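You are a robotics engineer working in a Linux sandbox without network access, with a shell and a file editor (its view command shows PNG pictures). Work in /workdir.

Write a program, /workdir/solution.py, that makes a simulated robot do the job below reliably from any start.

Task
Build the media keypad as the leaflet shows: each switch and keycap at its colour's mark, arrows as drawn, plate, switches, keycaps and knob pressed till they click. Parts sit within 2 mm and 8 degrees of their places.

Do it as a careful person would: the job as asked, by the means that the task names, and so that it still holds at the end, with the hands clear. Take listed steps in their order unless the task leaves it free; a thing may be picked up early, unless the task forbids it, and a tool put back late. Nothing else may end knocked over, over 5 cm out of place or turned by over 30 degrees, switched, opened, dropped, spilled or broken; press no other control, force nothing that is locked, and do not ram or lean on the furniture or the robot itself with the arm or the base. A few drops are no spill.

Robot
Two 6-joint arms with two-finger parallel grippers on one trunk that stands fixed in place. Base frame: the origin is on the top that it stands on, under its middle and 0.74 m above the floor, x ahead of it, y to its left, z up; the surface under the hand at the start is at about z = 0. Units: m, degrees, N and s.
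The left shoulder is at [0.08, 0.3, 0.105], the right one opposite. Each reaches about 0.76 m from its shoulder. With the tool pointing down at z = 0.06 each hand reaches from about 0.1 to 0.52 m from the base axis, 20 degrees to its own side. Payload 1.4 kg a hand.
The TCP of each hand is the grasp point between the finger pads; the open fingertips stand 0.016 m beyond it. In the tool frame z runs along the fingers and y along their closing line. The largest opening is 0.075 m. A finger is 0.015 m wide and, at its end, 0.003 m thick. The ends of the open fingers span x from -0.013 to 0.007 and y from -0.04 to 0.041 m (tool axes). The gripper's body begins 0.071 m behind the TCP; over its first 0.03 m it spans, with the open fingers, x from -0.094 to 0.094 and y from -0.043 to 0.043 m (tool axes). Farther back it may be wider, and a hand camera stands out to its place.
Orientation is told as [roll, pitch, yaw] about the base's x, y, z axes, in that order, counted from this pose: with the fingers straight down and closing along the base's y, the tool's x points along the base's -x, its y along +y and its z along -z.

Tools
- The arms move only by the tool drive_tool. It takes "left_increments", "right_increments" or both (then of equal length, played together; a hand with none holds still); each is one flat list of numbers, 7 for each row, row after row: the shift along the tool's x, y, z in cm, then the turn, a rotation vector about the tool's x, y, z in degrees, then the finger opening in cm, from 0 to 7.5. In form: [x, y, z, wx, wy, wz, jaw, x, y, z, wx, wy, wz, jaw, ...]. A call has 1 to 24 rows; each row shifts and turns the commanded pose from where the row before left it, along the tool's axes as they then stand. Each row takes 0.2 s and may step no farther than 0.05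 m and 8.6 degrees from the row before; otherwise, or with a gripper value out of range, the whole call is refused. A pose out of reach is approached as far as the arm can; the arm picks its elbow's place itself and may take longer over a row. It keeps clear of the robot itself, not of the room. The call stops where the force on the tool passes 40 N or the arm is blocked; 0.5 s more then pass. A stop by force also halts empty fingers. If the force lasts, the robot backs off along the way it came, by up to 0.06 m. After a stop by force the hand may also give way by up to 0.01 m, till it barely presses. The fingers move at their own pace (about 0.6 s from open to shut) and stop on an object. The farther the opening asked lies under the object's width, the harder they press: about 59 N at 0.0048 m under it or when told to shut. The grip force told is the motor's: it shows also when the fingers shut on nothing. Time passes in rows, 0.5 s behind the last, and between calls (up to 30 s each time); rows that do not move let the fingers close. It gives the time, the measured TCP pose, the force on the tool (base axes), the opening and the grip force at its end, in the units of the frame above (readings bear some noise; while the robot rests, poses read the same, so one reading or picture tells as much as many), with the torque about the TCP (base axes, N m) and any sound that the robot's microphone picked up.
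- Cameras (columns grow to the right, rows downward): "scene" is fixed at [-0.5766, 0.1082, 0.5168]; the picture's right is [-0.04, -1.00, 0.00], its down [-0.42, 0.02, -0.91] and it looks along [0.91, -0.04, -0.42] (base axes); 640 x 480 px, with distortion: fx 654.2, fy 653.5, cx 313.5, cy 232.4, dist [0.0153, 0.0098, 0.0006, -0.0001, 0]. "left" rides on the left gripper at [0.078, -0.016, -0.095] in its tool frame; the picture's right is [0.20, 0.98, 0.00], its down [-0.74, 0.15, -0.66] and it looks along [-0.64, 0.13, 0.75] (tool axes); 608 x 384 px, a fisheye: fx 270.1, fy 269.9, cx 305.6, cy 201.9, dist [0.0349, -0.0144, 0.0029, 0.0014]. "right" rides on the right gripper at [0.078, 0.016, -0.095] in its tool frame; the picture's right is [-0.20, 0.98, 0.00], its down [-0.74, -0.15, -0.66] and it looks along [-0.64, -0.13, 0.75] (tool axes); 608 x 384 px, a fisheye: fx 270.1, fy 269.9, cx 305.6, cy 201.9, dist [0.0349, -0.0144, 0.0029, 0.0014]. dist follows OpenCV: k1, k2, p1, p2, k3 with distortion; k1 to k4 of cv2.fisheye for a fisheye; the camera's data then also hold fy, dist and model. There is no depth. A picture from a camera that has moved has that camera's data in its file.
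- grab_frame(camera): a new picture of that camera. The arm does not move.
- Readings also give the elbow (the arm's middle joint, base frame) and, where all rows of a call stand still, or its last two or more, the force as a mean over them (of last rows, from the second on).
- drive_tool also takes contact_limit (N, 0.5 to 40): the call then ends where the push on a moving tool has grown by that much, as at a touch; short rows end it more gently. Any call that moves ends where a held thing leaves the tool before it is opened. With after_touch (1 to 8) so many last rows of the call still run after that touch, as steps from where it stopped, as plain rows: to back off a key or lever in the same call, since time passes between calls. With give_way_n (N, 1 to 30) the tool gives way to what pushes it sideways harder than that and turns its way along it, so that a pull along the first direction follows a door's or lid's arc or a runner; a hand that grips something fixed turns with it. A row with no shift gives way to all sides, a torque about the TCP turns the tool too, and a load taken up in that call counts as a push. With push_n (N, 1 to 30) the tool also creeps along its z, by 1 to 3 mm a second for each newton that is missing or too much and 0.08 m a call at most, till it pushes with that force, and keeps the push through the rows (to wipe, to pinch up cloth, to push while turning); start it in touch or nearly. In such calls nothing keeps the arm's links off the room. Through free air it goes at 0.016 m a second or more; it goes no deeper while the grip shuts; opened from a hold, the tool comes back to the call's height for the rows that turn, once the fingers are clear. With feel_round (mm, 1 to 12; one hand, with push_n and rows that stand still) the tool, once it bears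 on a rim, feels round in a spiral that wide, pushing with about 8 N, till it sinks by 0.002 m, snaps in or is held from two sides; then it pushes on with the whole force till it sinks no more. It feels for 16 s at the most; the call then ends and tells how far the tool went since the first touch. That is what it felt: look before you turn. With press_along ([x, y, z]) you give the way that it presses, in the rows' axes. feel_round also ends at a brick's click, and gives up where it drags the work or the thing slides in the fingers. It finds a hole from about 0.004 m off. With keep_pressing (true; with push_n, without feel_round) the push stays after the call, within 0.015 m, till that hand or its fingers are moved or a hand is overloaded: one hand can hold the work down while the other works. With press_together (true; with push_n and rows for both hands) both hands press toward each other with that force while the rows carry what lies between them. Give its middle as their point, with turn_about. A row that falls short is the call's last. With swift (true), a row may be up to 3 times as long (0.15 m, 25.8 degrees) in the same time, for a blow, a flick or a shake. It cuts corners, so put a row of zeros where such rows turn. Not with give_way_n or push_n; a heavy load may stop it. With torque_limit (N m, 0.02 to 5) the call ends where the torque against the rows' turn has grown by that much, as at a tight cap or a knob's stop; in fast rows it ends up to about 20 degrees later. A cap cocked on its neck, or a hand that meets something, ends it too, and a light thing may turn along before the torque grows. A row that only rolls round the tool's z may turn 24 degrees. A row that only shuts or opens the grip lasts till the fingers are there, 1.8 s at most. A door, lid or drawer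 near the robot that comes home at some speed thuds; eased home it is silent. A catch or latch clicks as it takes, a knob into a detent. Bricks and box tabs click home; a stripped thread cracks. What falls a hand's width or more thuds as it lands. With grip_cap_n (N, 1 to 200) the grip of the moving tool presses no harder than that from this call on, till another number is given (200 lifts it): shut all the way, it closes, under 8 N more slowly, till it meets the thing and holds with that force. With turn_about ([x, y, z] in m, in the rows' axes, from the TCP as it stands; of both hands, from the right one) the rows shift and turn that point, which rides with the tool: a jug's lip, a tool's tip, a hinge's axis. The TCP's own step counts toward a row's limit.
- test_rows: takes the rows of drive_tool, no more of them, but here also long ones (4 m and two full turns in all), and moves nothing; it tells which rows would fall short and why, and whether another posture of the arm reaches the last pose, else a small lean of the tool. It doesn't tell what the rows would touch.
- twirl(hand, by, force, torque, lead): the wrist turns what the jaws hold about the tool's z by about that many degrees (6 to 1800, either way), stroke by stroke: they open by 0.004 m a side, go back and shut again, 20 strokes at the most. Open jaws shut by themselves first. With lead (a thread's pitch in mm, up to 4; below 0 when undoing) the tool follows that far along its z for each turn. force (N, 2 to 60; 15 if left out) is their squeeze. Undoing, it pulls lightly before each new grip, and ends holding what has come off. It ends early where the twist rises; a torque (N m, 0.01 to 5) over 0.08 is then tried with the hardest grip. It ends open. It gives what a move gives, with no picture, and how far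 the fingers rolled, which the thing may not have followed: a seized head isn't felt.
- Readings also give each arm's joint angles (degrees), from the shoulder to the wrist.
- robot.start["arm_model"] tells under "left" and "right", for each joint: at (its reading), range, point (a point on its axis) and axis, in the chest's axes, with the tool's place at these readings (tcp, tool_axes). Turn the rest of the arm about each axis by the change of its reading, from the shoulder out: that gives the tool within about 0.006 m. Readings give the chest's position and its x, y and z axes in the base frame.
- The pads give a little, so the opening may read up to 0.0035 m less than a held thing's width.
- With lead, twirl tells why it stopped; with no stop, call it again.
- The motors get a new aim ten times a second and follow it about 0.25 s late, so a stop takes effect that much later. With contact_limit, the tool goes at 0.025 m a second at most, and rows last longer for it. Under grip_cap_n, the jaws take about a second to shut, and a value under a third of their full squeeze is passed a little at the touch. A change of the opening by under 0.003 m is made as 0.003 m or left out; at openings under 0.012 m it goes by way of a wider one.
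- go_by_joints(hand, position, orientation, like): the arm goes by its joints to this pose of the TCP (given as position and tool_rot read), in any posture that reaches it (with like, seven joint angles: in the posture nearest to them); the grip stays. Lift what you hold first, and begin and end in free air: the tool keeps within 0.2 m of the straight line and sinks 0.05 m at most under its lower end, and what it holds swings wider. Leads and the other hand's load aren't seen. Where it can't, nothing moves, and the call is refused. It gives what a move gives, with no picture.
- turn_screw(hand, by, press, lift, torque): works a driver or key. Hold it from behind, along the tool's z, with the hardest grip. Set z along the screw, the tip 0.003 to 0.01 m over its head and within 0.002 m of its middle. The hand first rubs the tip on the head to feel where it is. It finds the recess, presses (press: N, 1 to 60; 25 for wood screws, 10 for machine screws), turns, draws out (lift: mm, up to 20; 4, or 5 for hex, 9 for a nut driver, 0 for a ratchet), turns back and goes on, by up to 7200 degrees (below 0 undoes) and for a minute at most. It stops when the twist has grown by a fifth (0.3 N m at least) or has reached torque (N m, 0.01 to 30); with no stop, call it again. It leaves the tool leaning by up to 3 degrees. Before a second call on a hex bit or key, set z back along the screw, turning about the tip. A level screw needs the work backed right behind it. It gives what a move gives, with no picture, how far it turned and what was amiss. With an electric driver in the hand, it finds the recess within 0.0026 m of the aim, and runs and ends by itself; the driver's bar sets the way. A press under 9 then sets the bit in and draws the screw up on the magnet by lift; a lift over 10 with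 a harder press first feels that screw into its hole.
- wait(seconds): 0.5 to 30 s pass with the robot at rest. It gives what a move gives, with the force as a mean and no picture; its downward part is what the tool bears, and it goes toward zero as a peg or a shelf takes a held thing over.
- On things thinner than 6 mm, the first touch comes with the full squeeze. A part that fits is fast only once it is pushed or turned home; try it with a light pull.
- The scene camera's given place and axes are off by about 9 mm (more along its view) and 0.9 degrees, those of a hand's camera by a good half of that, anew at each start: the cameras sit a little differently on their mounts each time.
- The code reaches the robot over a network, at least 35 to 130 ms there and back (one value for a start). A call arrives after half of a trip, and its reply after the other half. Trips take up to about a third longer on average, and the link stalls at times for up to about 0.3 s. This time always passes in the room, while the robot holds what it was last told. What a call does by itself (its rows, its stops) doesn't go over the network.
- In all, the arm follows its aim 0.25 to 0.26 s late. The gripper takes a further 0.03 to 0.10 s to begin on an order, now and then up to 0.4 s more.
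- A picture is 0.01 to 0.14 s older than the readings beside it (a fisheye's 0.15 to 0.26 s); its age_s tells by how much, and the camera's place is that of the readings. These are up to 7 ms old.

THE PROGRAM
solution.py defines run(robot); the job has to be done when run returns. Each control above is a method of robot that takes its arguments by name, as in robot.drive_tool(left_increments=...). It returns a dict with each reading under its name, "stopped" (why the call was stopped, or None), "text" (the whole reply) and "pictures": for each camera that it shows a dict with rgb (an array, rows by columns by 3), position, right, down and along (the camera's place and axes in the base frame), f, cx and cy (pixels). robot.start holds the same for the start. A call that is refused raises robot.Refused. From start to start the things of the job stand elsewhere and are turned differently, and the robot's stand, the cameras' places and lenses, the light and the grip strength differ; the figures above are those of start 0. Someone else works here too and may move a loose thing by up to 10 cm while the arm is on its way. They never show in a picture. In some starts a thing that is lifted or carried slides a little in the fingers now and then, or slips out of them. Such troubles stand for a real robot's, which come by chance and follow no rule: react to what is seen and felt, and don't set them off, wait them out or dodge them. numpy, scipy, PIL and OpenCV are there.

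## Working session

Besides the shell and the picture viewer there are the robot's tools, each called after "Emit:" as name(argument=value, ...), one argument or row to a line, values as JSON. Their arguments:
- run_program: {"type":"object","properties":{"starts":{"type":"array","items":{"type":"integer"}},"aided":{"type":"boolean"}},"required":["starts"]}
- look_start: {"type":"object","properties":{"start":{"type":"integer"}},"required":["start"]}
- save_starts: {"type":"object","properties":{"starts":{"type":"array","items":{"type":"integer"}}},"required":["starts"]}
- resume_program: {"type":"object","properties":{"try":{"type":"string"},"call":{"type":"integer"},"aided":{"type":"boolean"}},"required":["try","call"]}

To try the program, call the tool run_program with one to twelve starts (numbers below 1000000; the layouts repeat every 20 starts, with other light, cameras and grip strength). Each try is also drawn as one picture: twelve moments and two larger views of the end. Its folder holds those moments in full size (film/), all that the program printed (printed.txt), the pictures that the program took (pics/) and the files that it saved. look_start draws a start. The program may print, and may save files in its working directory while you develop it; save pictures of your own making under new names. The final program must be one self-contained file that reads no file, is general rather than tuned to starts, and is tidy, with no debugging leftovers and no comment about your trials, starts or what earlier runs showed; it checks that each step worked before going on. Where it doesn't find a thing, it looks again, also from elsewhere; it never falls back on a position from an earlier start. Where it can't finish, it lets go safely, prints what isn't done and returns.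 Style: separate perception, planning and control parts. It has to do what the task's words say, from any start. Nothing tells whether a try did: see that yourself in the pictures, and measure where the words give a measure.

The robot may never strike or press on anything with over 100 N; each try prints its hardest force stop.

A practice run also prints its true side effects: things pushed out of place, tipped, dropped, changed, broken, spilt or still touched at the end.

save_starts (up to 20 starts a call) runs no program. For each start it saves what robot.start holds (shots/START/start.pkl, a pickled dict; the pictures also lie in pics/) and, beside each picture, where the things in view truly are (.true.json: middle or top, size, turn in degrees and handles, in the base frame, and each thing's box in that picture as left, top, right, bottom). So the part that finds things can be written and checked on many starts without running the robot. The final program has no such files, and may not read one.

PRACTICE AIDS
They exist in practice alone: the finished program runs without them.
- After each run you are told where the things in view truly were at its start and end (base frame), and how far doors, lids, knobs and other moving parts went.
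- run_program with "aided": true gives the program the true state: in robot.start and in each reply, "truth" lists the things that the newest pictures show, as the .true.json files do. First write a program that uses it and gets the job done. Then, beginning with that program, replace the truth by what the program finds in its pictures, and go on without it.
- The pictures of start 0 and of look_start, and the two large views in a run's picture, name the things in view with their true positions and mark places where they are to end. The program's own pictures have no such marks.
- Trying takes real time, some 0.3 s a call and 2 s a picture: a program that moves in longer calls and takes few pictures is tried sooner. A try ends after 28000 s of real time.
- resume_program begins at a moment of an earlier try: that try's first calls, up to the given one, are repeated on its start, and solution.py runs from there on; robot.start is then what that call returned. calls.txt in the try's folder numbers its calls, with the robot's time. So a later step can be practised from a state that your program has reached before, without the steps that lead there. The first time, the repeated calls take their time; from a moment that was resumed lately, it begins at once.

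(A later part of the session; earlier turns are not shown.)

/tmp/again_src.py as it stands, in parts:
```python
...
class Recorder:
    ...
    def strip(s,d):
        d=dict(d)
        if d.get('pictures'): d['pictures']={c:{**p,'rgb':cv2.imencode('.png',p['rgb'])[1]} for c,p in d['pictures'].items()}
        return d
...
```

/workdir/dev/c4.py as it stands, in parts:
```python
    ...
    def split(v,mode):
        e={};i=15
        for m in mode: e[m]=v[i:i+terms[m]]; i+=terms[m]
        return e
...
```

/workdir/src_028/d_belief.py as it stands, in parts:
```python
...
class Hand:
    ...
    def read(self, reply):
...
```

```bash
cd /workdir; cat src/e_sight.py
```

```text
# ======================================================================================
# Perception: spotting and recognising the parts
# ======================================================================================

VIVID = {"red": (0.45, 0.75), "yellow": (0.4, 0.7), "green": (0.12, 0.32), "blue": (0.17, 0.4), "purple": (0.15, 0.35)}
NEAR = 235.0    # how close a small part has to be to be recognised
PLAY = np.array([0.8, 0.8, 0, 0, 0, 0.5 * DEG])    # how far the board and the plate can lie off on the pins
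SEEN_AS = {"board": "green", "brass": "yellow"}


def tone_matches(rgb, table):
    """How well each colour matches each tone, from 0 to 1, given the table's brightness."""
    grey = rgb.mean(-1)
    chroma = (rgb - grey[..., None]) / (grey[..., None] + 10)
    strengths = chroma @ np.array([CHROMA[colour] for colour in COLOURS]).T
    matches = {colour: ramp(strengths[..., index], *VIVID[colour]) * (strengths.argmax(-1) == index)
               for index, colour in enumerate(COLOURS)}
    pale = 1 - sum(matches.values())
    matches.update(white=pale * ramp(grey / table, 0.75, 1.05), black=pale * ramp(grey / table, 0.6, 0.35), steel=pale)
    return matches | {tone: matches[colour] for tone, colour in SEEN_AS.items()}


@dataclass
class Blob:
    """A patch of one tone in a picture."""

    tone: str
    pixels: np.ndarray
    eye: np.ndarray
    ray: np.ndarray     # toward its middle, in the room's axes
    solid_angle: float
    backdrop: float     # the height of the known things behind it

    def at(self, height):
        return self.eye + self.ray * (height - self.eye[2]) / self.ray[2]

    @property
    def distance(self):
        return np.linalg.norm(self.at(10) - self.eye)

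    @property
    def area(self):
        return self.solid_angle * self.distance ** 2


class Look:
    """A picture at half size, sorted by colour, with what the robot and the known parts take up of it."""

    def __init__(self, view, camera, scene, robot_balls, leaflet):
        self.view, self.camera, self.scene, self.eye = view, camera, scene, camera[:3, 3]
        rgb = cv2.resize(view.rgb, None, fx=0.5, fy=0.5, interpolation=cv2.INTER_AREA)
        self.pixels = np.stack(np.indices(rgb.shape[:2])[::-1], -1) * 2 + 0.5
        rays = view.rays(self.pixels)
        self.rays = rays @ camera[:3, :3].T
        depth, self.tones, entry = (values.reshape(rgb.shape[:2]) for values in cast(scene, rays.reshape(-1, 3)))
        self.heights = np.where(entry > 0, self.eye[2] + depth * self.rays[..., 2], 0)
        self.taken = grown(binary_fill_holes(entry >= 0) & (entry != 0), 3)
        offsets, radii = robot_balls[:, :3] - self.eye, robot_balls[:, 3]
        robot = (self.rays @ offsets.T > np.sqrt(((offsets ** 2).sum(1) - radii ** 2).clip(1))).any(-1)
        self.outside_robot = view.shows(self.pixels) & ~grown(entry == 0, 2) & ~robot
        self.open = self.outside_robot & (self.rays[..., 2] < -0.42) & ~leaflet.hides(self.eye, self.rays)
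        level = rgb[self.open & ~self.taken].reshape(-1, 3)
        level = level if len(level) > 100 else rgb.reshape(-1, 3)
        saturation = np.ptp(level, axis=1) / (level.max(1) + 1)
        greys = level[saturation <= max(0.25, np.percentile(saturation, 10))]
        self.balance = greys.mean() / greys.mean(0)
        self.rgb = rgb * self.balance
        self.table = np.percentile((level * self.balance).max(1), 40)
        self.matches = tone_matches(self.rgb, self.table)

    def shown(self, points):
        """Whether the view to these points of the room is open, and their pixels at half size."""
        pixels = (self.view.project(apply(inverse(self.camera), points)) / 2).astype(int)
        columns, rows = np.moveaxis(pixels.clip(0, np.array(self.open.shape[::-1]) - 1), -1, 0)
        return self.open[rows, columns], (rows, columns)

    def covers(self, point, distance):
        return np.linalg.norm(point - self.eye) < distance and self.shown(ring(15, point[2], *point[:2], 6))[0].all()

    def blobs(self, tone):
        """The patches of a tone that no known part accounts for."""
        known = grown(np.isin(self.tones, [TONES.index(other) for other in TONES if SEEN_AS.get(other, other) == tone]), 3)
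        if tone == "black":
            known |= self.taken & np.isin(self.tones, [TONES.index("board"), NOTHING])
        mask = (self.matches[tone] > 0.5) & self.open & ~known
        count, labels = cv2.connectedComponents(np.uint8(grown(mask, 1)))
        members = [(labels == label) & mask for label in range(1, count)]
        return [Blob(tone, self.pixels[member], self.eye, unit(self.rays[member].mean(0)),
                     member.sum() * 4 / self.view.focal.prod(), np.median(self.heights[member])) for member in members]

    def labels(self):
        """What each pixel tells of the table. A dark patch without sharp edges may be a mere shadow."""
        brightness = self.rgb.max(-1) / self.table
        vivid, dark = sum(self.matches[colour] for colour in COLOURS) > 0.5, brightness < 0.62
        sharp = brightness < 0.72 * cv2.dilate(brightness * ~self.taken, np.ones((5, 5), np.uint8))
        return np.select([self.taken, vivid | (dark & sharp), dark], [Ground.UNSEEN, Ground.CLUTTER, Ground.DIM], Ground.BARE)


def grown(mask, pixels):
    return cv2.dilate(np.uint8(mask), np.ones((2 * pixels + 1,) * 2, np.uint8)) > 0


class Patch:
    """The pixels around a blob, against which guesses of a part's pose are tried."""

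    TELLING = [TONES.index("white"), TONES.index("steel")]

    def __init__(self, look, blob):
        self.look = look
        low, high = blob.pixels.min(0), blob.pixels.max(0)
        border = min(20, 4 + 0.45 * (high - low).max())
        step = max(1, np.sqrt((high - low + 2 * border).prod() / 2000))
        pixels = np.stack(np.meshgrid(*(np.arange(a - border, b + border, step) for a, b in zip(low, high))), -1)
        colours = look.view.sample(pixels).clip(0).reshape(-1, 3) * look.balance
        pixels = pixels.reshape(-1, 2)
        self.rays = look.view.rays(pixels)
        self.cover = np.where(look.view.shows(pixels), cast(look.scene, self.rays)[0], 0)
        matches = tone_matches(colours, look.table)
        self.matches = np.array([matches.get(tone, np.zeros(len(colours))) for tone in TONES])
        outline = cv2.convexHull(np.float32(blob.pixels))
        self.own = matches[blob.tone] * np.array([cv2.pointPolygonTest(outline, tuple(pixel), True) > -3 for pixel in pixels])
        self.matches[NOTHING] = 1 - self.own
        self.main = np.array([SEEN_AS.get(tone, tone) == blob.tone for tone in TONES])

    def _tones(self, solids, frame):
        depth, tones, _ = cast([(solids, frame)], self.rays)
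        return np.where(depth < self.cover, tones, NOTHING)

    def centred(self, solids, frame):
        """The pose shifted on the level so that the shape's main tone lies on the blob."""
        shown = self.main[self._tones(solids, frame)]
        if not shown.any():
            return frame
        up = self.look.camera[2, :3]
        found, drawn = (ray * (frame[:3, 3] @ up + 10) / (ray @ up) for ray in (self.own @ self.rays, shown @ self.rays))
        return pose(found - drawn) @ frame

    def mismatch(self, solids, frame):
        """The pixels that disagree with a pose, as a share of the blob. Signs and stems count more."""
        tones = self._tones(solids, frame)
        wrong = 1 - self.matches[tones, np.arange(len(tones))]
        telling = np.isin(tones, self.TELLING) | (self.main[tones] & (self.matches[TONES.index("white")] > 0.5))
        return (wrong * (1 + 2 * telling)).sum() / max(self.own.sum(), 1)


def fitted(look, part, frame, shifts, turns):
    """Fits a part near a pose in the camera's frame, given how far off it may be in its own axes."""
    axes = twist_axes(frame[:3, :3])
    doubt = axes @ spread(shifts, turns) @ axes.T
    return Fit(look.view, part.solids, frame, doubt, look.scene, hunt(look.view, part.solids, frame, doubt, look.scene))


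def recognise(look, blob, parts):
    """The part among these that a blob shows, lying on the table or on a known thing, with its fit; or None."""
    patch, to_camera, guesses = Patch(look, blob), inverse(look.camera), []
    floors = (0, blob.backdrop - 2) if 12 < blob.backdrop < 45 else (0,)
    for part, floor in itertools.product(parts, floors):
        middle = (part.points.min(0) + part.points.max(0)) / 2 * (not part.large)
        for index, rest in enumerate(part.design.resting()[:2 if part.design.reversible else None]):
            for yaw in range(0, 360 // (1 if index else len(part.design.turns)), 15):
                frame = shift(z=floor) @ turn(Z, yaw) @ rest
                frame[:2, 3] += (blob.at(apply(frame, middle)[2]) - apply(frame, middle))[:2]
                frame = patch.centred(part.solids, to_camera @ frame)
                guesses.append((patch.mismatch(part.solids, frame) + 0.03 * bool(index), part, floor, frame))
    tried, results = [], []
    for _, part, floor, frame in sorted(guesses, key=lambda guess: guess[0]):
        if len(tried) < 7 and all(other is not part or gap(frame, before)[1] > 20 for other, before in tried):
            tried.append((part, frame))
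            doubt = ((6, 4, 8), (4, 8, 6)) if part.large else ((2, 2, 5), 10) if floor else ((1.5, 1.5, 4), (3, 3, 8))
            fit = fitted(look, part, frame, *doubt)
            results.append((patch.mismatch(part.solids, fit.pose) + 0.6 * (1 - fit.support), part, fit))
    results.sort(key=lambda result: result[0])
    note_guesses(look, blob, results)
    fault, part, fit = results[0]
    by_edges = fit.support > 0.85 and fit.length > (300 if part.large else 60)
    allowed = part.lenience + (0.65 if not by_edges else 1.4 if part.large else 1.0)
    return (part, fit) if fault < allowed and fit.support > max(0.6, part.design.clarity - part.lenience) else None


def arrow_scores(view, part, frame, others):
    """How well a keycap's top matches its arrow at each quarter turn; nothing where the top is hidden."""
    step = 0.5
    grid = np.stack([*np.mgrid[-14:15, -14:15] * step, np.full((29, 29), CAP_TOP)], -1)
    seen, distance = apply(frame, grid), np.linalg.norm(frame[:3, 3])
    hidden = cast(others, unit(seen[3:-3, 3:-3].reshape(-1, 3)))[0] < distance - 5
    facing = -unit(frame[:3, 3]) @ frame[:3, 2]
    if hidden.any() or facing < 0.35 or not view.shows(view.project(seen)).all():
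        return np.zeros(4)
    top = np.float32(view.sample(view.project(seen)) @ contrast("white", part.design.tone))
    sign = np.isfinite(cast([(part.solids[1:], shift(z=1000))], unit(grid.reshape(-1, 3) + 1000 * Z))[0])
    sign = cv2.GaussianBlur(np.float32(sign.reshape(29, 29)), (0, 0), distance / view.focal[0] / step)[3:-3, 3:-3]
    scores = [cv2.matchTemplate(top, np.rot90(sign, quarter).copy(), cv2.TM_CCOEFF_NORMED).max() for quarter in range(4)]
    note_arrow(part, distance, facing, scores)
    return np.array(scores) * facing * (130 / distance) ** 2


def recognise_by_marks(look, blobs, part):
    """The fit of a large part that is found by its pins or colour marks, or None."""
    marks = [(SEEN_AS.get(solid.tone, solid.tone), solid.centre) for solid in part.solids
             if solid.tone in HUES and solid.radius < 15]
    blobs = [blob for blob in blobs if 8 < blob.area < 600 and blob.distance < 400]
    pairs = [(blob, centre) for tone, centre in marks for blob in blobs if blob.tone == tone]
    eye, guesses = look.eye, []
    for (first, near), (second, far) in itertools.combinations(pairs, 2):
        seen, meant = second.at(far[2]) - first.at(near[2]), far - near
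        if np.hypot(*meant[:2]) < 20 or not 0.85 < np.hypot(*seen[:2]) / np.hypot(*meant[:2]) < 1.2:
            continue
        frame = turn(Z, (np.arctan2(seen[1], seen[0]) - np.arctan2(meant[1], meant[0])) / DEG)
        frame[:3, 3] = eye + (first.at(near[2]) - eye) * np.hypot(*meant[:2]) / np.hypot(*seen[:2]) - frame[:3, :3] @ near
        met = {}
        for blob, centre in pairs:
            miss = np.linalg.norm(np.cross(apply(frame, centre) - eye, blob.ray))
            met[id(blob)] = max(met.get(id(blob), 0), ramp(miss, 10, 2))
        guesses.append((sum(met.values()), frame))
    for score, frame in sorted(guesses, key=lambda guess: -guess[0])[:3]:
        if score > 2.4:
            fit = fitted(look, part, inverse(look.camera) @ frame, (4, 4, 8), (3, 2, 3))
            note_guesses(look, None, [(score, part, fit)])
            if fit.support > 0.6 and fit.length > 120:
                return fit
    return None


class Ground:
    """A map of the table that tells where it is bare and where something lies."""

    CELL, CORNER, SHAPE = 2.0, np.array([-300, -760]), (560, 760)
    UNSEEN, BARE, CLUTTER, DIM = range(4)

    def __init__(self):
        self.points = np.stack([*(np.indices(self.SHAPE) * self.CELL + self.CORNER[:, None, None]), np.zeros(self.SHAPE)], -1)
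        self.labels = np.full(self.SHAPE, self.UNSEEN, np.uint8)
        self.distance = np.full(self.SHAPE, 560.0)

    def cells(self, points):
        cells = ((points[..., :2] - self.CORNER) / self.CELL + 0.5).astype(int).clip(0, np.array(self.SHAPE) - 1)
        return cells[..., 0], cells[..., 1]

    def update(self, look):
        """Takes over what a picture shows from about as near as any before it."""
        distance = np.linalg.norm(self.points - look.eye, axis=-1)
        cells = np.nonzero(distance < self.distance + 40)
        shown, pixels = look.shown(self.points[cells])
        labels = look.labels()[pixels]
        told = shown & (np.isin(labels, (self.BARE, self.CLUTTER)) | (self.labels[cells] != self.BARE))
        cells, labels = (cells[0][told], cells[1][told]), labels[told]
        self.labels[cells] = np.where(labels == self.DIM, self.CLUTTER, labels)
        self.distance[cells] = np.where(labels == self.UNSEEN, 560, distance[cells])


class Leaflet:
    """The leaflet on its stand, found as a sheet that is brighter than what lies around it in every picture.

    Its frame lies in the middle of its foot, with x toward the back.
    """

    HALF, HEIGHT, DEPTH, LEAN = 210, 265, 190, 0.5

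    def __init__(self):
        self.frame, self.pictures = None, []
        profile = ((0, 0), (self.LEAN * self.HEIGHT, self.HEIGHT), (self.DEPTH, 0))
        self.solid = Solid("white", [(x, y, z) for x, z in profile for y in (-self.HALF - 10, self.HALF + 10)], step=None)

    def gather(self, view, usable, camera):
        """Keeps a picture's brightness at half size, with a function that tells the camera's pose and its doubt."""
        red = cv2.resize(view.rgb[..., 0], None, fx=0.5, fy=0.5, interpolation=cv2.INTER_AREA)
        self.pictures.append((view, np.where(usable, np.log(cv2.medianBlur(red, 3) + 10), np.nan), camera))

    def _scores(self, places, reach):
        """How well the pictures show the sheet's border at each place, given as x, y and yaw."""
        slope = np.array([self.LEAN, 0, 1]) * self.HEIGHT
< truncated lines 272-281 >
...rse(frame))
            pixels = np.float32(view.project(points @ frame[:3, :3].T + frame[:3, 3])) / 2
            levels = cv2.remap(level, pixels[..., 0], pixels[..., 1], cv2.INTER_NEAREST, borderValue=np.nan)
            scores += np.nansum(((levels[:, 1::2] - levels[:, ::2]) / 0.4).clip(-1, 1), axis=1) / (1 + doubt ** 2)
        return scores

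    def locate(self):
        """Tries places all over the table that face the robot, then closes in on the best."""
        random = np.random.default_rng(2)
        back, side, yaw = random.uniform((250, -550, -70), (700, 550, 70), (30000, 3)).T
        middles = (back + 1j * side) * np.exp(1j * yaw * DEG)
        places = np.c_[middles.real, middles.imag, yaw]
        places = places[np.argsort(-self._scores(places, 35))[:400]]
        for reach in (30, 25, 20, 16, 14, 12):
            steps = reach * np.array([0.45, 0.45, 0.12]) * random.standard_normal((16, *places.shape))
            tried = places + steps * np.sign(np.arange(16))[:, None, None]
            scores = self._scores(tried.reshape(-1, 3), reach).reshape(16, -1)
            places = tried[scores.argmax(0), np.arange(len(places))][np.argsort(-scores.max(0))[:8 * reach]]
        self.frame = shift(*places[0, :2]) @ turn(Z, places[0, 2])
        note_leaflet(self, scores.max())

    def hides(self, eye, rays):
        if self.frame is None:
            return np.zeros(rays.shape[:-1], bool)
        depth = self.solid.depth(apply(inverse(self.frame), eye), rays.reshape(-1, 3) @ self.frame[:3, :3])
        return np.isfinite(depth).reshape(rays.shape[:-1])

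    def intrusion(self, points):
        """How far points reach into the leaflet, or into the unknown room behind it; negative outside."""
        if self.frame is None:
            return np.full(points.shape[:-1], -np.inf)
        x, y, z = np.moveaxis(apply(inverse(self.frame), points), -1, 0)
        return np.maximum(np.min([x - self.LEAN * z, self.HALF + 10 - np.abs(y), self.HEIGHT - z], axis=0), x - self.DEPTH)


class Sight:
    """Takes pictures and keeps the belief, the map and the list of unexplained blobs up to date."""

    def __init__(self, belief, hands, parts, scene):
        self.belief, self.hands, self.parts = belief, hands, parts
        self.keypad, self.mounted = parts[0], {}
        self.ground, self.sightings = Ground(), []
        self.leaflet = Leaflet()
        self.leaflet.gather(SceneView(scene), True, lambda: (camera_pose(scene), 0.9))
        self.table_points = [np.zeros(2), *(hand.chain.foot[:2] for hand in hands)]

    def known(self):
        return [part for part in self.parts if part.frame is not None]

    def held_by(self, hand):
        return next((part for part in self.parts if part.holder is hand), None)

    def seat(self, part):
        """A part's place in the keypad. The plate, once it is on, tells where the windows are."""
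        seat = shift(*part.design.seat)
        plate = self.parts[2]
        return self.mounted[plate] @ inverse(shift(*plate.design.seat)) @ seat if plate in self.mounted else seat

    def sitting(self, part):
        """The nearest of a part's seats, and its pose in the frame of that seat."""
        seats = [self.seat(part) @ turn(Z, yaw) for yaw in part.design.turns]
        in_keypad = inverse(self.keypad.pose) @ part.pose
        seat = min(seats, key=lambda seat: gap(seat, in_keypad)[1])
        return seat, inverse(seat) @ in_keypad

    def is_seated(self, part, margin):
        """Whether a part that is not held stands in its seat, within so many mm at its far ends."""
        ends = np.c_[PINS, np.zeros(3)] if part.large else ring(11, 0, sides=4)
        misses = np.abs(apply(self.sitting(part)[1], ends) - ends)
        return not part.holder and (misses < margin + (part.design.sunk - 0.5) / 2 * Z).all()

    def lose(self, part):
        """Notes that a part has slipped from the fingers. From just over its seat it may have dropped into it."""
        seat, sitting = self.sitting(part) if self.keypad.frame is not None else (None, shift(z=np.inf))
        part.forget()
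        if np.hypot(*sitting[:2, 3]) < 4 and sitting[2, 3] < part.design.rim + 10:
            part.put(self.keypad.pose @ seat @ shift(z=1), spread(2, 2 if part.large else 8))

    def mount(self, part):
        """Enters a part as mounted. A large one keeps the bit of play with which it was last seen."""
        seat, sitting = self.sitting(part)
        play = twist_between(np.eye(4), sitting).clip(-PLAY, PLAY)
        self.mounted[part] = frame = moved(seat, play * part.large)
        self.keypad.take_on(part, frame)
        part.forget()

    def _learn(self, hand, located, fit, floor):
        guess, jacobian = relative(hand.riding(hand.seat, hand.seat_block), located)
        soften = np.linalg.inv(np.eye(6) + fit.information @ floor)
        gradient = fit.gradient + fit.information @ twist_between(guess, fit.pose)
        self.belief.learn(jacobian, soften @ fit.information, soften @ gradient)

    def fit_fingers(self, hand, view):
        located = (hand.pose, hand.jacobian())
        guess, jacobian = relative(hand.riding(hand.seat, hand.seat_block), located)
        doubt, floor = self.belief.doubt(jacobian), spread(0.1, 0.05)
        fit = Fit(view, hand.fingers, guess, doubt + floor, start=hunt(view, hand.fingers, guess, doubt))
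        if fit.support > 0.6:
            self._learn(hand, located, fit, floor)

    def _scene(self, hand, parts):
        to_camera = inverse(hand.camera)
        return [(hand.fingers, inverse(hand.seat))] + [(part.solids, to_camera @ part.pose) for part in parts]

    def visible(self, hand, tools, points):
        """The share of some points that would show from each tool pose, past the fingers and what they hold."""
        seen = apply(np.linalg.inv(tools @ hand.seat), points)
        scene = self._scene(hand, [part for part in self.parts if part.holder is hand])
        free = np.isinf(cast(scene, unit(seen).reshape(-1, 3))[0]).reshape(seen.shape[:2])
        return (free & hand.view.shows(hand.view.project(seen))).mean(1)

    @staticmethod
    def _floor(part):
        """What no fit of a part can tell, since its shape is known only so well."""
        return spread(0.15, 0.1) if part.large else spread(0.3, 1)

    def follow(self, hand, view, part):
        """Fits one part where it is believed to be, or close by. Gives None where too little of it would show."""
        guess, jacobian = relative(hand.riding(hand.seat, hand.seat_block), part.located())
        if np.linalg.norm(guess[:3, 3]) > (420 if part.large else 260):
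            return None
        if not view.shows(view.project(guess[:3, 3]), -60 if part.large else 8):
            return None
        floor, own = self._floor(part), jacobian[:, part.block]
        others = self._scene(hand, [other for other in self.known() if other is not part
                                    and gap(other.pose, part.pose)[0] < 40 + other.radius + part.radius])
        solids, best, choice = (part.holder and part.design.matt) or part.solids, 0.57, None
        for rarity, frame, leeway in part.alternatives():
            if best > 0.95 - rarity:
                break
            start, doubt = guess @ inverse(part.frame) @ frame, self.belief.doubt(jacobian) + own @ leeway @ own.T
            fit = Fit(view, solids, start, doubt + floor, others, hunt(view, solids, start, doubt, others))
            enough = fit.length > (150 if part.large else 30)
            if not enough and not rarity:
                return None
            drift = twist_between(start, fit.pose)
            surprise = drift @ np.linalg.solve(doubt + floor, drift)
            score = fit.support - rarity - max(0, surprise - 12) / 100
            note_fit(hand, view, part, fit, surprise, rarity)
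            if enough and score > best and not (part.holder and part.strays(hand.seat @ fit.pose)):
                best, choice = score, (frame, leeway, fit)
        if not choice:
            return False
        part.frame, leeway, fit = choice
        self.belief.loosen(part.block, leeway)
        self._learn(hand, part.located(), fit, floor)
        if part.has_arrow:
            part.vote(arrow_scores(view, part, fit.pose, others))
        return True

    def _register(self, hand, part, fit):
        """Enters a part that was just recognised, with what is likely of how it lies."""
        frame = hand.camera @ fit.pose
        rest = min(part.design.resting(), key=lambda rest: np.linalg.norm(rest[2, :3] - frame[2, :3]))
        lowest = apply(frame, part.points)[:, 2].min()
        if part is self.keypad:
            height, height_doubt, lean_doubt = 0, 0.2, 0.2
        elif part.large or lowest > 10:
            height, height_doubt, lean_doubt = lowest, 10, 8
        else:
            height, height_doubt, lean_doubt = 1.5, 2, 3
        frame[:3, :3] = spin(np.cross(frame[:3, :3] @ rest[2, :3], Z)) @ frame[:3, :3]
        frame[2, 3] = rest[2, 3] + height
        part.put(frame, spread((40, 40, height_doubt), (lean_doubt, lean_doubt, 20)))
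        self._learn(hand, part.located(), fit, self._floor(part))
        self.table_points.append(part.pose[:2, 3])
        for other in self.known():
            if part.large and other is not part and other.design.tone == part.design.tone and not other.holder:
                if (np.abs(apply(inverse(part.pose), other.pose[:3, 3]))[:2] < part.points.max(0)[:2]).all():
                    other.forget()
        self.sightings = [blob for blob in self.sightings if blob.tone != part.design.tone
                          or np.linalg.norm(blob.at(10) - part.pose[:3, 3]) > part.radius + 5]
        note_found(part)

    def _look(self, hand, view):
        balls = [np.linspace((0, 0, 0, 50), (0, 0, 70, 45), 3), np.linspace((0, 0, 100, 32), (-80, 0, 500, 32), 20)]
        for other in self.hands:
            links = [other.chain.foot, *other.chain.skeleton(other.joints), other.pose[:3, 3]][:3 if other is hand else None]
            balls += [np.linspace((*start, 55), (*end, 55), 9) for start, end in zip(links, links[1:])]
        near = [part for part in self.known() if gap(part.pose, hand.camera)[0] < 650]
        return Look(view, hand.camera, self._scene(hand, near), np.vstack(balls), self.leaflet)

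    def survey(self, hand, view, wanted=()):
        """Makes the most of a picture. A wanted part that should show and does not is forgotten."""
        for part in sorted(self.known(), key=lambda part: (not part.holder, not part.large, part not in wanted)):
            if self.follow(hand, view, part) is False and part in wanted:
                part.forget()
        look = self._look(hand, view)
        for part in self.parts[:3]:
            if part.frame is None and part not in self.mounted and self._find_large(hand, look, part):
                look = self._look(hand, view)
        self.ground.update(look)
        self.sightings = [blob for blob in self.sightings if blob.eye is look.eye or not look.covers(blob.at(10), NEAR)]
        blobs = self._small_blobs(look)
        found = [blob for blob in blobs if blob.distance < NEAR and self._find_small(hand, look, blob)]
        if found:
            self.ground.update(self._look(hand, view))
        self.sightings += [blob for blob in blobs if all(blob is not other for other in found)]
        return look

    def overlook(self, hand, view):
        """The same for a wide view with empty fingers, which also serves to place the camera and the leaflet."""
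        self.fit_fingers(hand, view)
        look, joints = self.survey(hand, view), hand.joints
        self.leaflet.gather(view, look.outside_robot & ~look.taken, lambda: (hand.tools_at(joints) @ hand.seat, hand.doubt()))

    def _find_large(self, hand, look, part):
        blobs = [blob for blob in look.blobs(part.design.tone) if blob.area > 1200]
        self.sightings += blobs
        if part.design.tone in COLOURS:
            results = (recognise(look, blob, [part]) for blob in blobs if blob.area > 3500 and blob.distance < 380)
            fit = next((result[1] for result in results if result), None)
        else:
            fit = recognise_by_marks(look, [blob for colour in COLOURS for blob in look.blobs(colour)], part)
        if fit:
            self._register(hand, part, fit)
        return bool(fit)

    @staticmethod
    def _small_blobs(look):
        return [blob for tone in (*COLOURS, "black") for blob in look.blobs(tone)
                if (150 if tone == "black" else 45) < blob.area < 900]

    def _alike(self, tone):
        """The small parts of a tone that still lie about."""
        return [part for part in self.parts[3:] if part.design.tone == tone and part not in self.mounted and not part.holder]

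    def _find_small(self, hand, look, blob):
        alike = self._alike(blob.tone)
        part, fit = (alike and recognise(look, blob, alike)) or (None, None)
        if part:
            self._register(hand, part, fit)
        return bool(part)

    def confirm(self, hand, view, part):
        """Recognises a small part anew from close by, and corrects a wrong first impression."""
        frame, part.frame = part.frame, None
        look = self._look(hand, view)
        part.frame = frame
        middle = apply(frame, part.points.mean(0))
        blobs = [blob for blob in self._small_blobs(look)
                 if blob.tone == part.design.tone and np.linalg.norm(np.cross(middle - blob.eye, blob.ray)) < 10]
        if blobs:
            largest = max(blobs, key=lambda blob: blob.area)
            found, fit = recognise(look, largest, self._alike(part.design.tone)) or (None, None)
            same = [frame @ turn(Z, yaw) @ turn(X, roll)
                    for yaw in {*part.design.turns, 90, 180, 270} for roll in {0, 180 * part.design.reversible}]
            if found and (found is not part or min(gap(other, look.camera @ fit.pose)[1] for other in same) > 20):
                part.forget()
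                self._register(hand, found, fit)

    def outside(self, points):
        """How far points lie outside the stretch of table that the robot and the parts have been seen on."""
        sides = ConvexHull(self.table_points).equations
        return (points[..., :2] @ sides[:, :2].T + sides[:, 2]).max(-1).clip(0)

    def bare_spots(self, room, count, radius):
        """Points well apart on bare table among the parts, nearest first to where both arms work best."""
        bare = np.uint8((self.ground.labels == Ground.BARE) & (room.tops == 0))
        roomy = cv2.distanceTransform(bare, cv2.DIST_L2, 3) * Ground.CELL > radius
        points = self.ground.points[::5, ::5][roomy[::5, ::5]]
        spots = []
        for point in sorted(points[self.outside(points) < 30], key=lambda point: np.hypot(point[0] - 300, point[1] / 2)):
            if len(spots) < count and all(np.linalg.norm(point - spot) > 45 for spot in spots):
                spots.append(point)
        return spots
```

```bash
cd /workdir; python - <<'E'
import re,glob,collections
rows=[]
for f in sorted(glob.glob('runs/02[2-8]_start*/notes.txt')):
    L=open(f).read().split('\n')
    for i,l in enumerate(L):
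        m=re.match(r'\[(\d+) \d+\] leg (.*) (left|right) cost ([\d.inf]+) ([\d.inf]+) ',l)
        if m and float(m[5])>22:
            nxt=next((x for x in L[i+1:] if 'HITCH' in x or 'HELD' in x),'')
            rows.append((f.split('/')[1],m[1],m[2],m[4],m[5],nxt[:90]))
for r in rows:
    if 'start166' not in r[0]: print(*r)
c=collections.Counter()
for f in sorted(glob.glob('runs/02[2-8]_start*/notes.txt')):
    if 'start166' in f: continue
    for l in open(f):
        if 'HITCH' in l: c[re.sub(r'(red|yellow|green|blue|purple|left|right) ','',l.split('HITCH')[1].strip())]+=1
for k,v in c.most_common(): print(v,k)
print(len(glob.glob('runs/02[2-8]_start*/notes.txt')))
E
cat dev/ed.py dev/st.py dev/n.sh
```

```text
022_start48 397 red keycap 143.46 131.81 [402 505] HITCH the red keycap does not lie as it did
022_start65 337 green key switch 57.17 33.82 [356 486] HITCH the hand does not get down to the green key switch
022_start65 356 green key switch 60.77 42.67 [375 508] HITCH the hand does not get down to the green key switch
022_start65 375 green key switch 61.91 43.2 [394 529] HELD green key switch 18.9 [-1.4  0.1  0.5 -0.7 -2.   0.5]
022_start85 328 green key switch 46.78 28.56 [347 462] HITCH the hand does not get down to the green key switch
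022_start85 347 green key switch 57.42 38.88 [366 485] HELD green key switch 18.8 [ 0.1  0.6  0.8 -2.7  1.1 -1.2]
023_start105 47 circuit board 104.61 103.53 [66 98] HELD circuit board 10.5 [ 0.4 -0.   0.7 -0.2  0.3  0.7]
023_start81 47 circuit board 50.02 50.02 [63 96] HELD circuit board 10.5 [-0.2 -0.1  0.6  0.1 -0.4 -0.1]
024_start103 441 blue key switch 144.66 108.77 [457 602] HELD blue key switch 14.4 [-1.6 -0.1 -0.2 -0.9 -0.7  0.8]
024_start117 288 green key switch inf inf [335 425] HELD blue key switch 14.3 [-0.6  0.1 -1.3 -0.8 -2.2 -0. ]
024_start125 47 circuit board 31.08 29.98 [63 95] HELD circuit board 10.8 [-0.5 -0.1  1.4 -0.2 -0.1 -0.1]
024_start125 218 green key switch 53.05 27.19 [235 289] HELD green key switch 18.7 [-0.1 -0.3 -0.2  1.3  0.   0.4]
025_start131 162 switch plate 94.31 73.45 [170 231] HITCH the left arm was stopped on its way
025_start131 170 switch plate 94.77 70.06 [197 269] HELD switch plate 51.0 [-1.9 -0.1  1.   0.3 -0.2 -0.1]
025_start139 814 blue keycap 156.44 132.54 [814 975] HITCH there is no way to bring the blue keycap to its place
026_start151 153 switch plate 32.76 31.88 [169 223] HELD switch plate 51.0 [ 0.2 -0.1  0.   0.  -0.1 -0. ]
027_start141 489 green keycap 156.92 133.02 [489 619] HITCH there is no way to bring the green keycap to its place
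028_start164 54 circuit board 107.57 106.51 [77 113] HELD circuit board 10.9 [-0.2 -0.1  0.9 -0.1 -0.9 -0.1]
028_start165 249 green key switch 54.61 28.75 [268 346] HELD green key switch 18.7 [ 1.  -0.3 -0.3  1.2  0.2  0.3]
31 the arm was stopped on its way
25 the key switch does not lie as it did
22 the hand does not follow its aim
14 something lies where the part was to be set down
11 the key switch has turned in the fingers
10 the key switch slipped out of the fingers
9 the circuit board does not lie as it did
8 the hand does not get down to the key switch
8 the fingers did not close on the key switch as they should
6 the keycap does not lie as it did
6 there is no way to bring the keycap to its place
6 the circuit board slipped out of the fingers
5 the key switch does not go in
5 the volume knob has turned in the fingers
4 the keycap has turned in the fingers
3 the keycap slipped out of the fingers
1 the circuit board does not go in
1 the hand does not get down to the keycap
1 the hand does not get down to the switch plate
1 the keycap does not go in
1 the switch plate slipped out of the fingers
1 the fingers did not close on the circuit board as they should
1 the volume knob does not lie as it did
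78
def edit(name,*pairs):
    p='/workdir/src/'+name; s=open(p).read()
    for a,b in pairs:
        assert s.count(a)==1,(name,s.count(a),a[:70])
        s=s.replace(a,b)
    open(p,'w').write(s)
def between(name,start,end,new):
    p='/workdir/src/'+name; s=open(p).read()
    assert s.count(start)==1,(start,s.count(start)); i=s.index(start); j=s.index(end,i)
    open(p,'w').write(s[:i]+new+s[j:])
"""statistics of grips and insertions: python st.py 018"""
import sys,re,glob,numpy as np,collections
np.set_printoptions(suppress=True,precision=1,linewidth=200)
def kind(s): return 'sw' if 'key switch' in s else 'cap' if 'keycap' in s else 'plate' if 'plate' in s else 'board' if 'board' in s else 'knob'
H=collections.defaultdict(list); T=collections.defaultdict(list); N=collections.defaultdict(list); S=collections.defaultdict(list)
vec=lambda s:[np.array(x.split(),float) for x in re.findall(r'\[([^\[\]]*)\]',s)[1:]]
for f in sorted(sum((glob.glob(f'/workdir/runs/{r}_start*/notes.txt') for r in sys.argv[1:]),[])):
    tries=[]
    for l in open(f):
        if ' HELD ' in l: H[kind(l)].append(vec(l)[0])
        if ' TRY ' in l: tries.append((vec(l)[0],vec(l)[1],'True' in l))
        if ' SEATED ' in l:
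            k=kind(l); N[k].append(len(tries)); S[k].append(vec(l)[0])
            T[k]+=[(i==len(tries)-1,*t) for i,t in enumerate(tries)]; tries=[]
        if ' HITCH ' in l or 'STOPOVER' in l: tries=[]
for k in H:
    a=np.array(H[k]); print(k,'held mean',a.mean(0),'sd',a.std(0),'z range',a[:,2].min(),a[:,2].max())
    print('   tries',sorted(collections.Counter(N[k]).items()),'seated sd',np.std(S[k],0))
    for last in (True,False):
        a=np.array([t[2] for t in T[k] if t[0]==last]); o=np.array([t[1] for t in T[k] if t[0]==last])
        if len(a): print('   last' if last else '   miss',len(a),'z pct',np.percentile(a[:,2],[0,10,50,90,100]),'xy-offset rms',np.sqrt(((a[:,:2]-o)**2).mean(0)))
#!/bin/bash
# n.sh RUN k0 k1 [extra exclude pattern]
awk -v a=$2 -v b=$3 '{k=substr($1,2)+0} k>=a&&k<=b' /workdir/runs/$1/notes.txt | grep -v "${4:-fit \|route\|press\|guess\|arrow\|viewpoint}" | sed 's/  */ /g; s/key switch/sw/; s/keycap/cap/; s/circuit //; s/switch plate/plate/; s/keypad case/case/' | cut -c1-170
```

```bash
cd /workdir; echo 48; dev/n.sh 022_start48 385 440 | head -20; echo 139; dev/n.sh 025_start139 800 850 | head -20; echo 141; dev/n.sh 027_start141 480 520 | head; echo 164; dev/n.sh 028_start164 0 80 | head -20; echo 105;  dev/n.sh 023_start105 0 70 | head -20; echo 103; dev/n.sh 024_start103 420 470 | head
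```

```text
48
[390 490] TRY purple sw [0. 0.] True [-0.8 0.1 1.3 -0.2 1.4 0.3] F [-0.5 -0.8 3.4]
[391 491] TEXT None heard: snap
[397 497] SEATED purple sw (True, True) [ 0.2 0.2 0.3 0.3 -0.5 0.1] [ 365. -107. 23.] yaw -75 tilt 0
[397 497] leg red cap right cost 143.46 131.81 tilt 45.0 to [ 273.96 -132.38 30.35] SEAT
[402 505] FOUND red cap [ 149.2 -230.7 3.2] yaw 72 tilt 0 | true [ 151. -228. 6.] yaw 71 tilt 0
[402 505] HITCH the red cap does not lie as it did
[402 505] leg red cap right cost 2.04 2.04 tilt 0.0 to [ 273.96 -131.84 30.3 ] SEAT
[417 523] GRIP red cap 16.8 [-0.56 0.12 0.28]
[420 525] HELD red cap 16.8 [-0.3 0. 0.3 0.1 0.1 -0.2]
[420 525] leg red cap right cost 0.75 0.0 tilt 0.1 to [ 275.06 -131.64 30.34] SEAT
[435 542] TRY red cap [0. 0.] True [ 0. 0.6 0.3 -0. 0.7 0.1] F [-0.8 -1.6 2.4]
[437 544] TEXT None heard: snap
139
[806 968] TRY green cap [0. 0.] True [-0.8 0.5 0.5 0.8 1.9 0.1] F [ 0. -0.2 4.7]
[808 970] TEXT None heard: snap
[814 975] SEATED green cap (True, True) [-0.4 0. -0.3 1.2 1.7 0.5] [ 215. -230. 34.] yaw 52 tilt 0
[814 975] leg blue cap right cost 156.44 132.54 tilt 45.0 to [300. 0. 0.] STOPOVER
[814 975] HITCH there is no way to bring the blue cap to its place
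[818 983] FOUND blue cap [ 422.4 -494.2 0.9] yaw -15 tilt 1 | true [ 419. -492. 6.] yaw -16 tilt 0
[818 983] leg blue cap right cost 2.34 0.94 tilt 0.0 to [ 223.75 -218.06 30.87] SEAT
[835 1002] GRIP blue cap 16.8 [ 0.78 -0.07 0.35]
[838 1005] HELD blue cap 16.8 [ 0.2 -0. 0.2 0. 1. -0.1]
[838 1005] leg blue cap right cost 1.72 0.0 tilt 0.99 to [ 223.68 -217.69 30.89] SEAT
141
[481 612] TRY yellow cap [0. 0.] True [-0.6 0.5 0.4 0.3 0.4 0.4] F [-1.5 -0.9 0.5]
[483 614] TEXT None heard: snap
[489 619] SEATED yellow cap (True, True) [ 0. 0.1 -1. 0.2 -0.2 0. ] [325. 379. 34.] yaw 96 tilt 0
[489 619] leg green cap left cost 156.92 133.02 tilt 45.0 to [300. 0. 0.] STOPOVER
[489 619] HITCH there is no way to bring the green cap to its place
[493 627] FOUND green cap [170.2 92.1 1.3] yaw -32 tilt 1 | true [172. 92. 6.] yaw -32 tilt 0
[493 627] leg green cap left cost 1.4 0.0 tilt 0.0 to [324.13 401.79 30.35] SEAT
[506 642] GRIP green cap 17.1 [-0.17 1.07 0.24]
[509 644] HELD green cap 17.1 [-0.1 -0.1 0.2 0.4 1.6 -0. ]
[509 644] leg green cap left cost 2.08 0.0 tilt 1.67 to [324.32 401.79 30.35] SEAT
164
[0 0] FOUND case [384.6 203.2 0. ] yaw 133 tilt 0 | true [385. 205. 12.] yaw 134 tilt 0
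[0 0] FOUND plate [364.3 474.7 2.3] yaw -77 tilt 3 | true [358. 474. 16.] yaw -76 tilt 0
[6 9] LEAFLET (array([538., 209.]), 2, 'centre', array([634., 212.])) 11.7 | true [626. 204. 133.] yaw -88 tilt 0
[32 51] LEAFLET (array([535., 206.]), 1, 'centre', array([631., 208.])) 24.52 | true [626. 204. 133.] yaw -88 tilt 0
[49 76] LEAFLET (array([523., 200.]), 4, 'centre', array([619., 206.])) 37.08 | true [626. 204. 133.] yaw -88 tilt 0
[54 87] FOUND board [337.2 334.4 -8.8] yaw -175 tilt 2 | true [335. 335. 10.] yaw -175 tilt 0
[54 87] leg board left cost 107.57 106.51 tilt 0.0 to [386.61 204.48 11.07] SEAT
[59 95] FOUND red sw [174.6 196.8 2.5] yaw 22 tilt 32 | true [358. 80. 9.] yaw -97 tilt 0
[59 95] FOUND yellow sw [192.9 247.6 -4.5] yaw 27 tilt 2 | true [188. 248. 9.] yaw -153 tilt 0
[74 111] GRIP board 10.9 [ 0.11 -0.57 1.44]
[77 113] HELD board 10.9 [-0.2 -0.1 0.9 -0.1 -0.9 -0.1]
[77 113] leg board left cost 0.95 0.0 tilt 0.93 to [387.5 205.02 11.84] SEAT
105
[0 0] FOUND plate [364.5 45.1 3.6] yaw -108 tilt 7 | true [378. 53. 16.] yaw -102 tilt 0
[2 2] FOUND blue sw [ 304.1 -339.5 2.4] yaw 92 tilt 3 | true [ 300. -337. 14.] yaw -90 tilt 0
[4 4] LEAFLET (array([667., 365.]), 13, 'centre', array([760., 386.])) 7.41 | true None
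[22 34] FOUND board [149.1 -5.7 -3.9] yaw 94 tilt 1 | true [144. -10. 10.] yaw 97 tilt 0
[26 42] LEAFLET (array([ 509., -119.]), -3, 'centre', array([ 604., -124.])) 11.12 | true None
[38 61] FOUND case [ 365.7 -163.1 0. ] yaw -171 tilt 0 | true [ 352. -171. 12.] yaw -170 tilt 0
[47 77] LEAFLET (array([538., -83.]), 1, 'centre', array([634., -83.])) 38.86 | true [ 617. -113. 133.] yaw -92 tilt 0
[47 77] leg board right cost 104.61 103.53 tilt 0.0 to [ 361.39 -165.51 15.38] SEAT
[63 96] GRIP board 10.5 [0.26 1.31 0.07]
[66 98] HELD board 10.5 [ 0.4 -0. 0.7 -0.2 0.3 0.7]
[66 98] leg board right cost 1.01 0.0 tilt 0.31 to [ 363.35 -164.19 15.36] SEAT
103
[428 564] GRIP blue sw 14.4 [-0.64 0.12 0.11]
[431 566] HELD blue sw 14.4 [-1.4 0.1 0.7 0.1 -1.7 0.4]
[431 566] leg blue sw left cost 34.98 0.0 tilt 88.33 to [300. 50. 5.88] STOPOVER
[432 573] TEXT stopped in row 17 (left hand): the held thing left the tool; the commanded pose is now the measured one stopped in row 17 (left hand): the held thing left 
[436 576] HITCH the blue sw slipped out of the fingers
[441 583] FOUND blue sw [277.5 41.8 13.9] yaw 30 tilt 137 | true [279. 35. 8.] yaw -149 tilt 137
[441 583] leg blue sw left cost 144.66 108.77 tilt 105.0 to [300. 50. 5.88] STOPOVER
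[454 600] GRIP blue sw 14.4 [-0.36 -0.54 -0.14]
[457 602] HELD blue sw 14.4 [-1.6 -0.1 -0.2 -0.9 -0.7 0.8]
[457 602] leg blue sw left cost 36.27 0.0 tilt 105.67 to [300. 50. 5.88] STOPOVER
```

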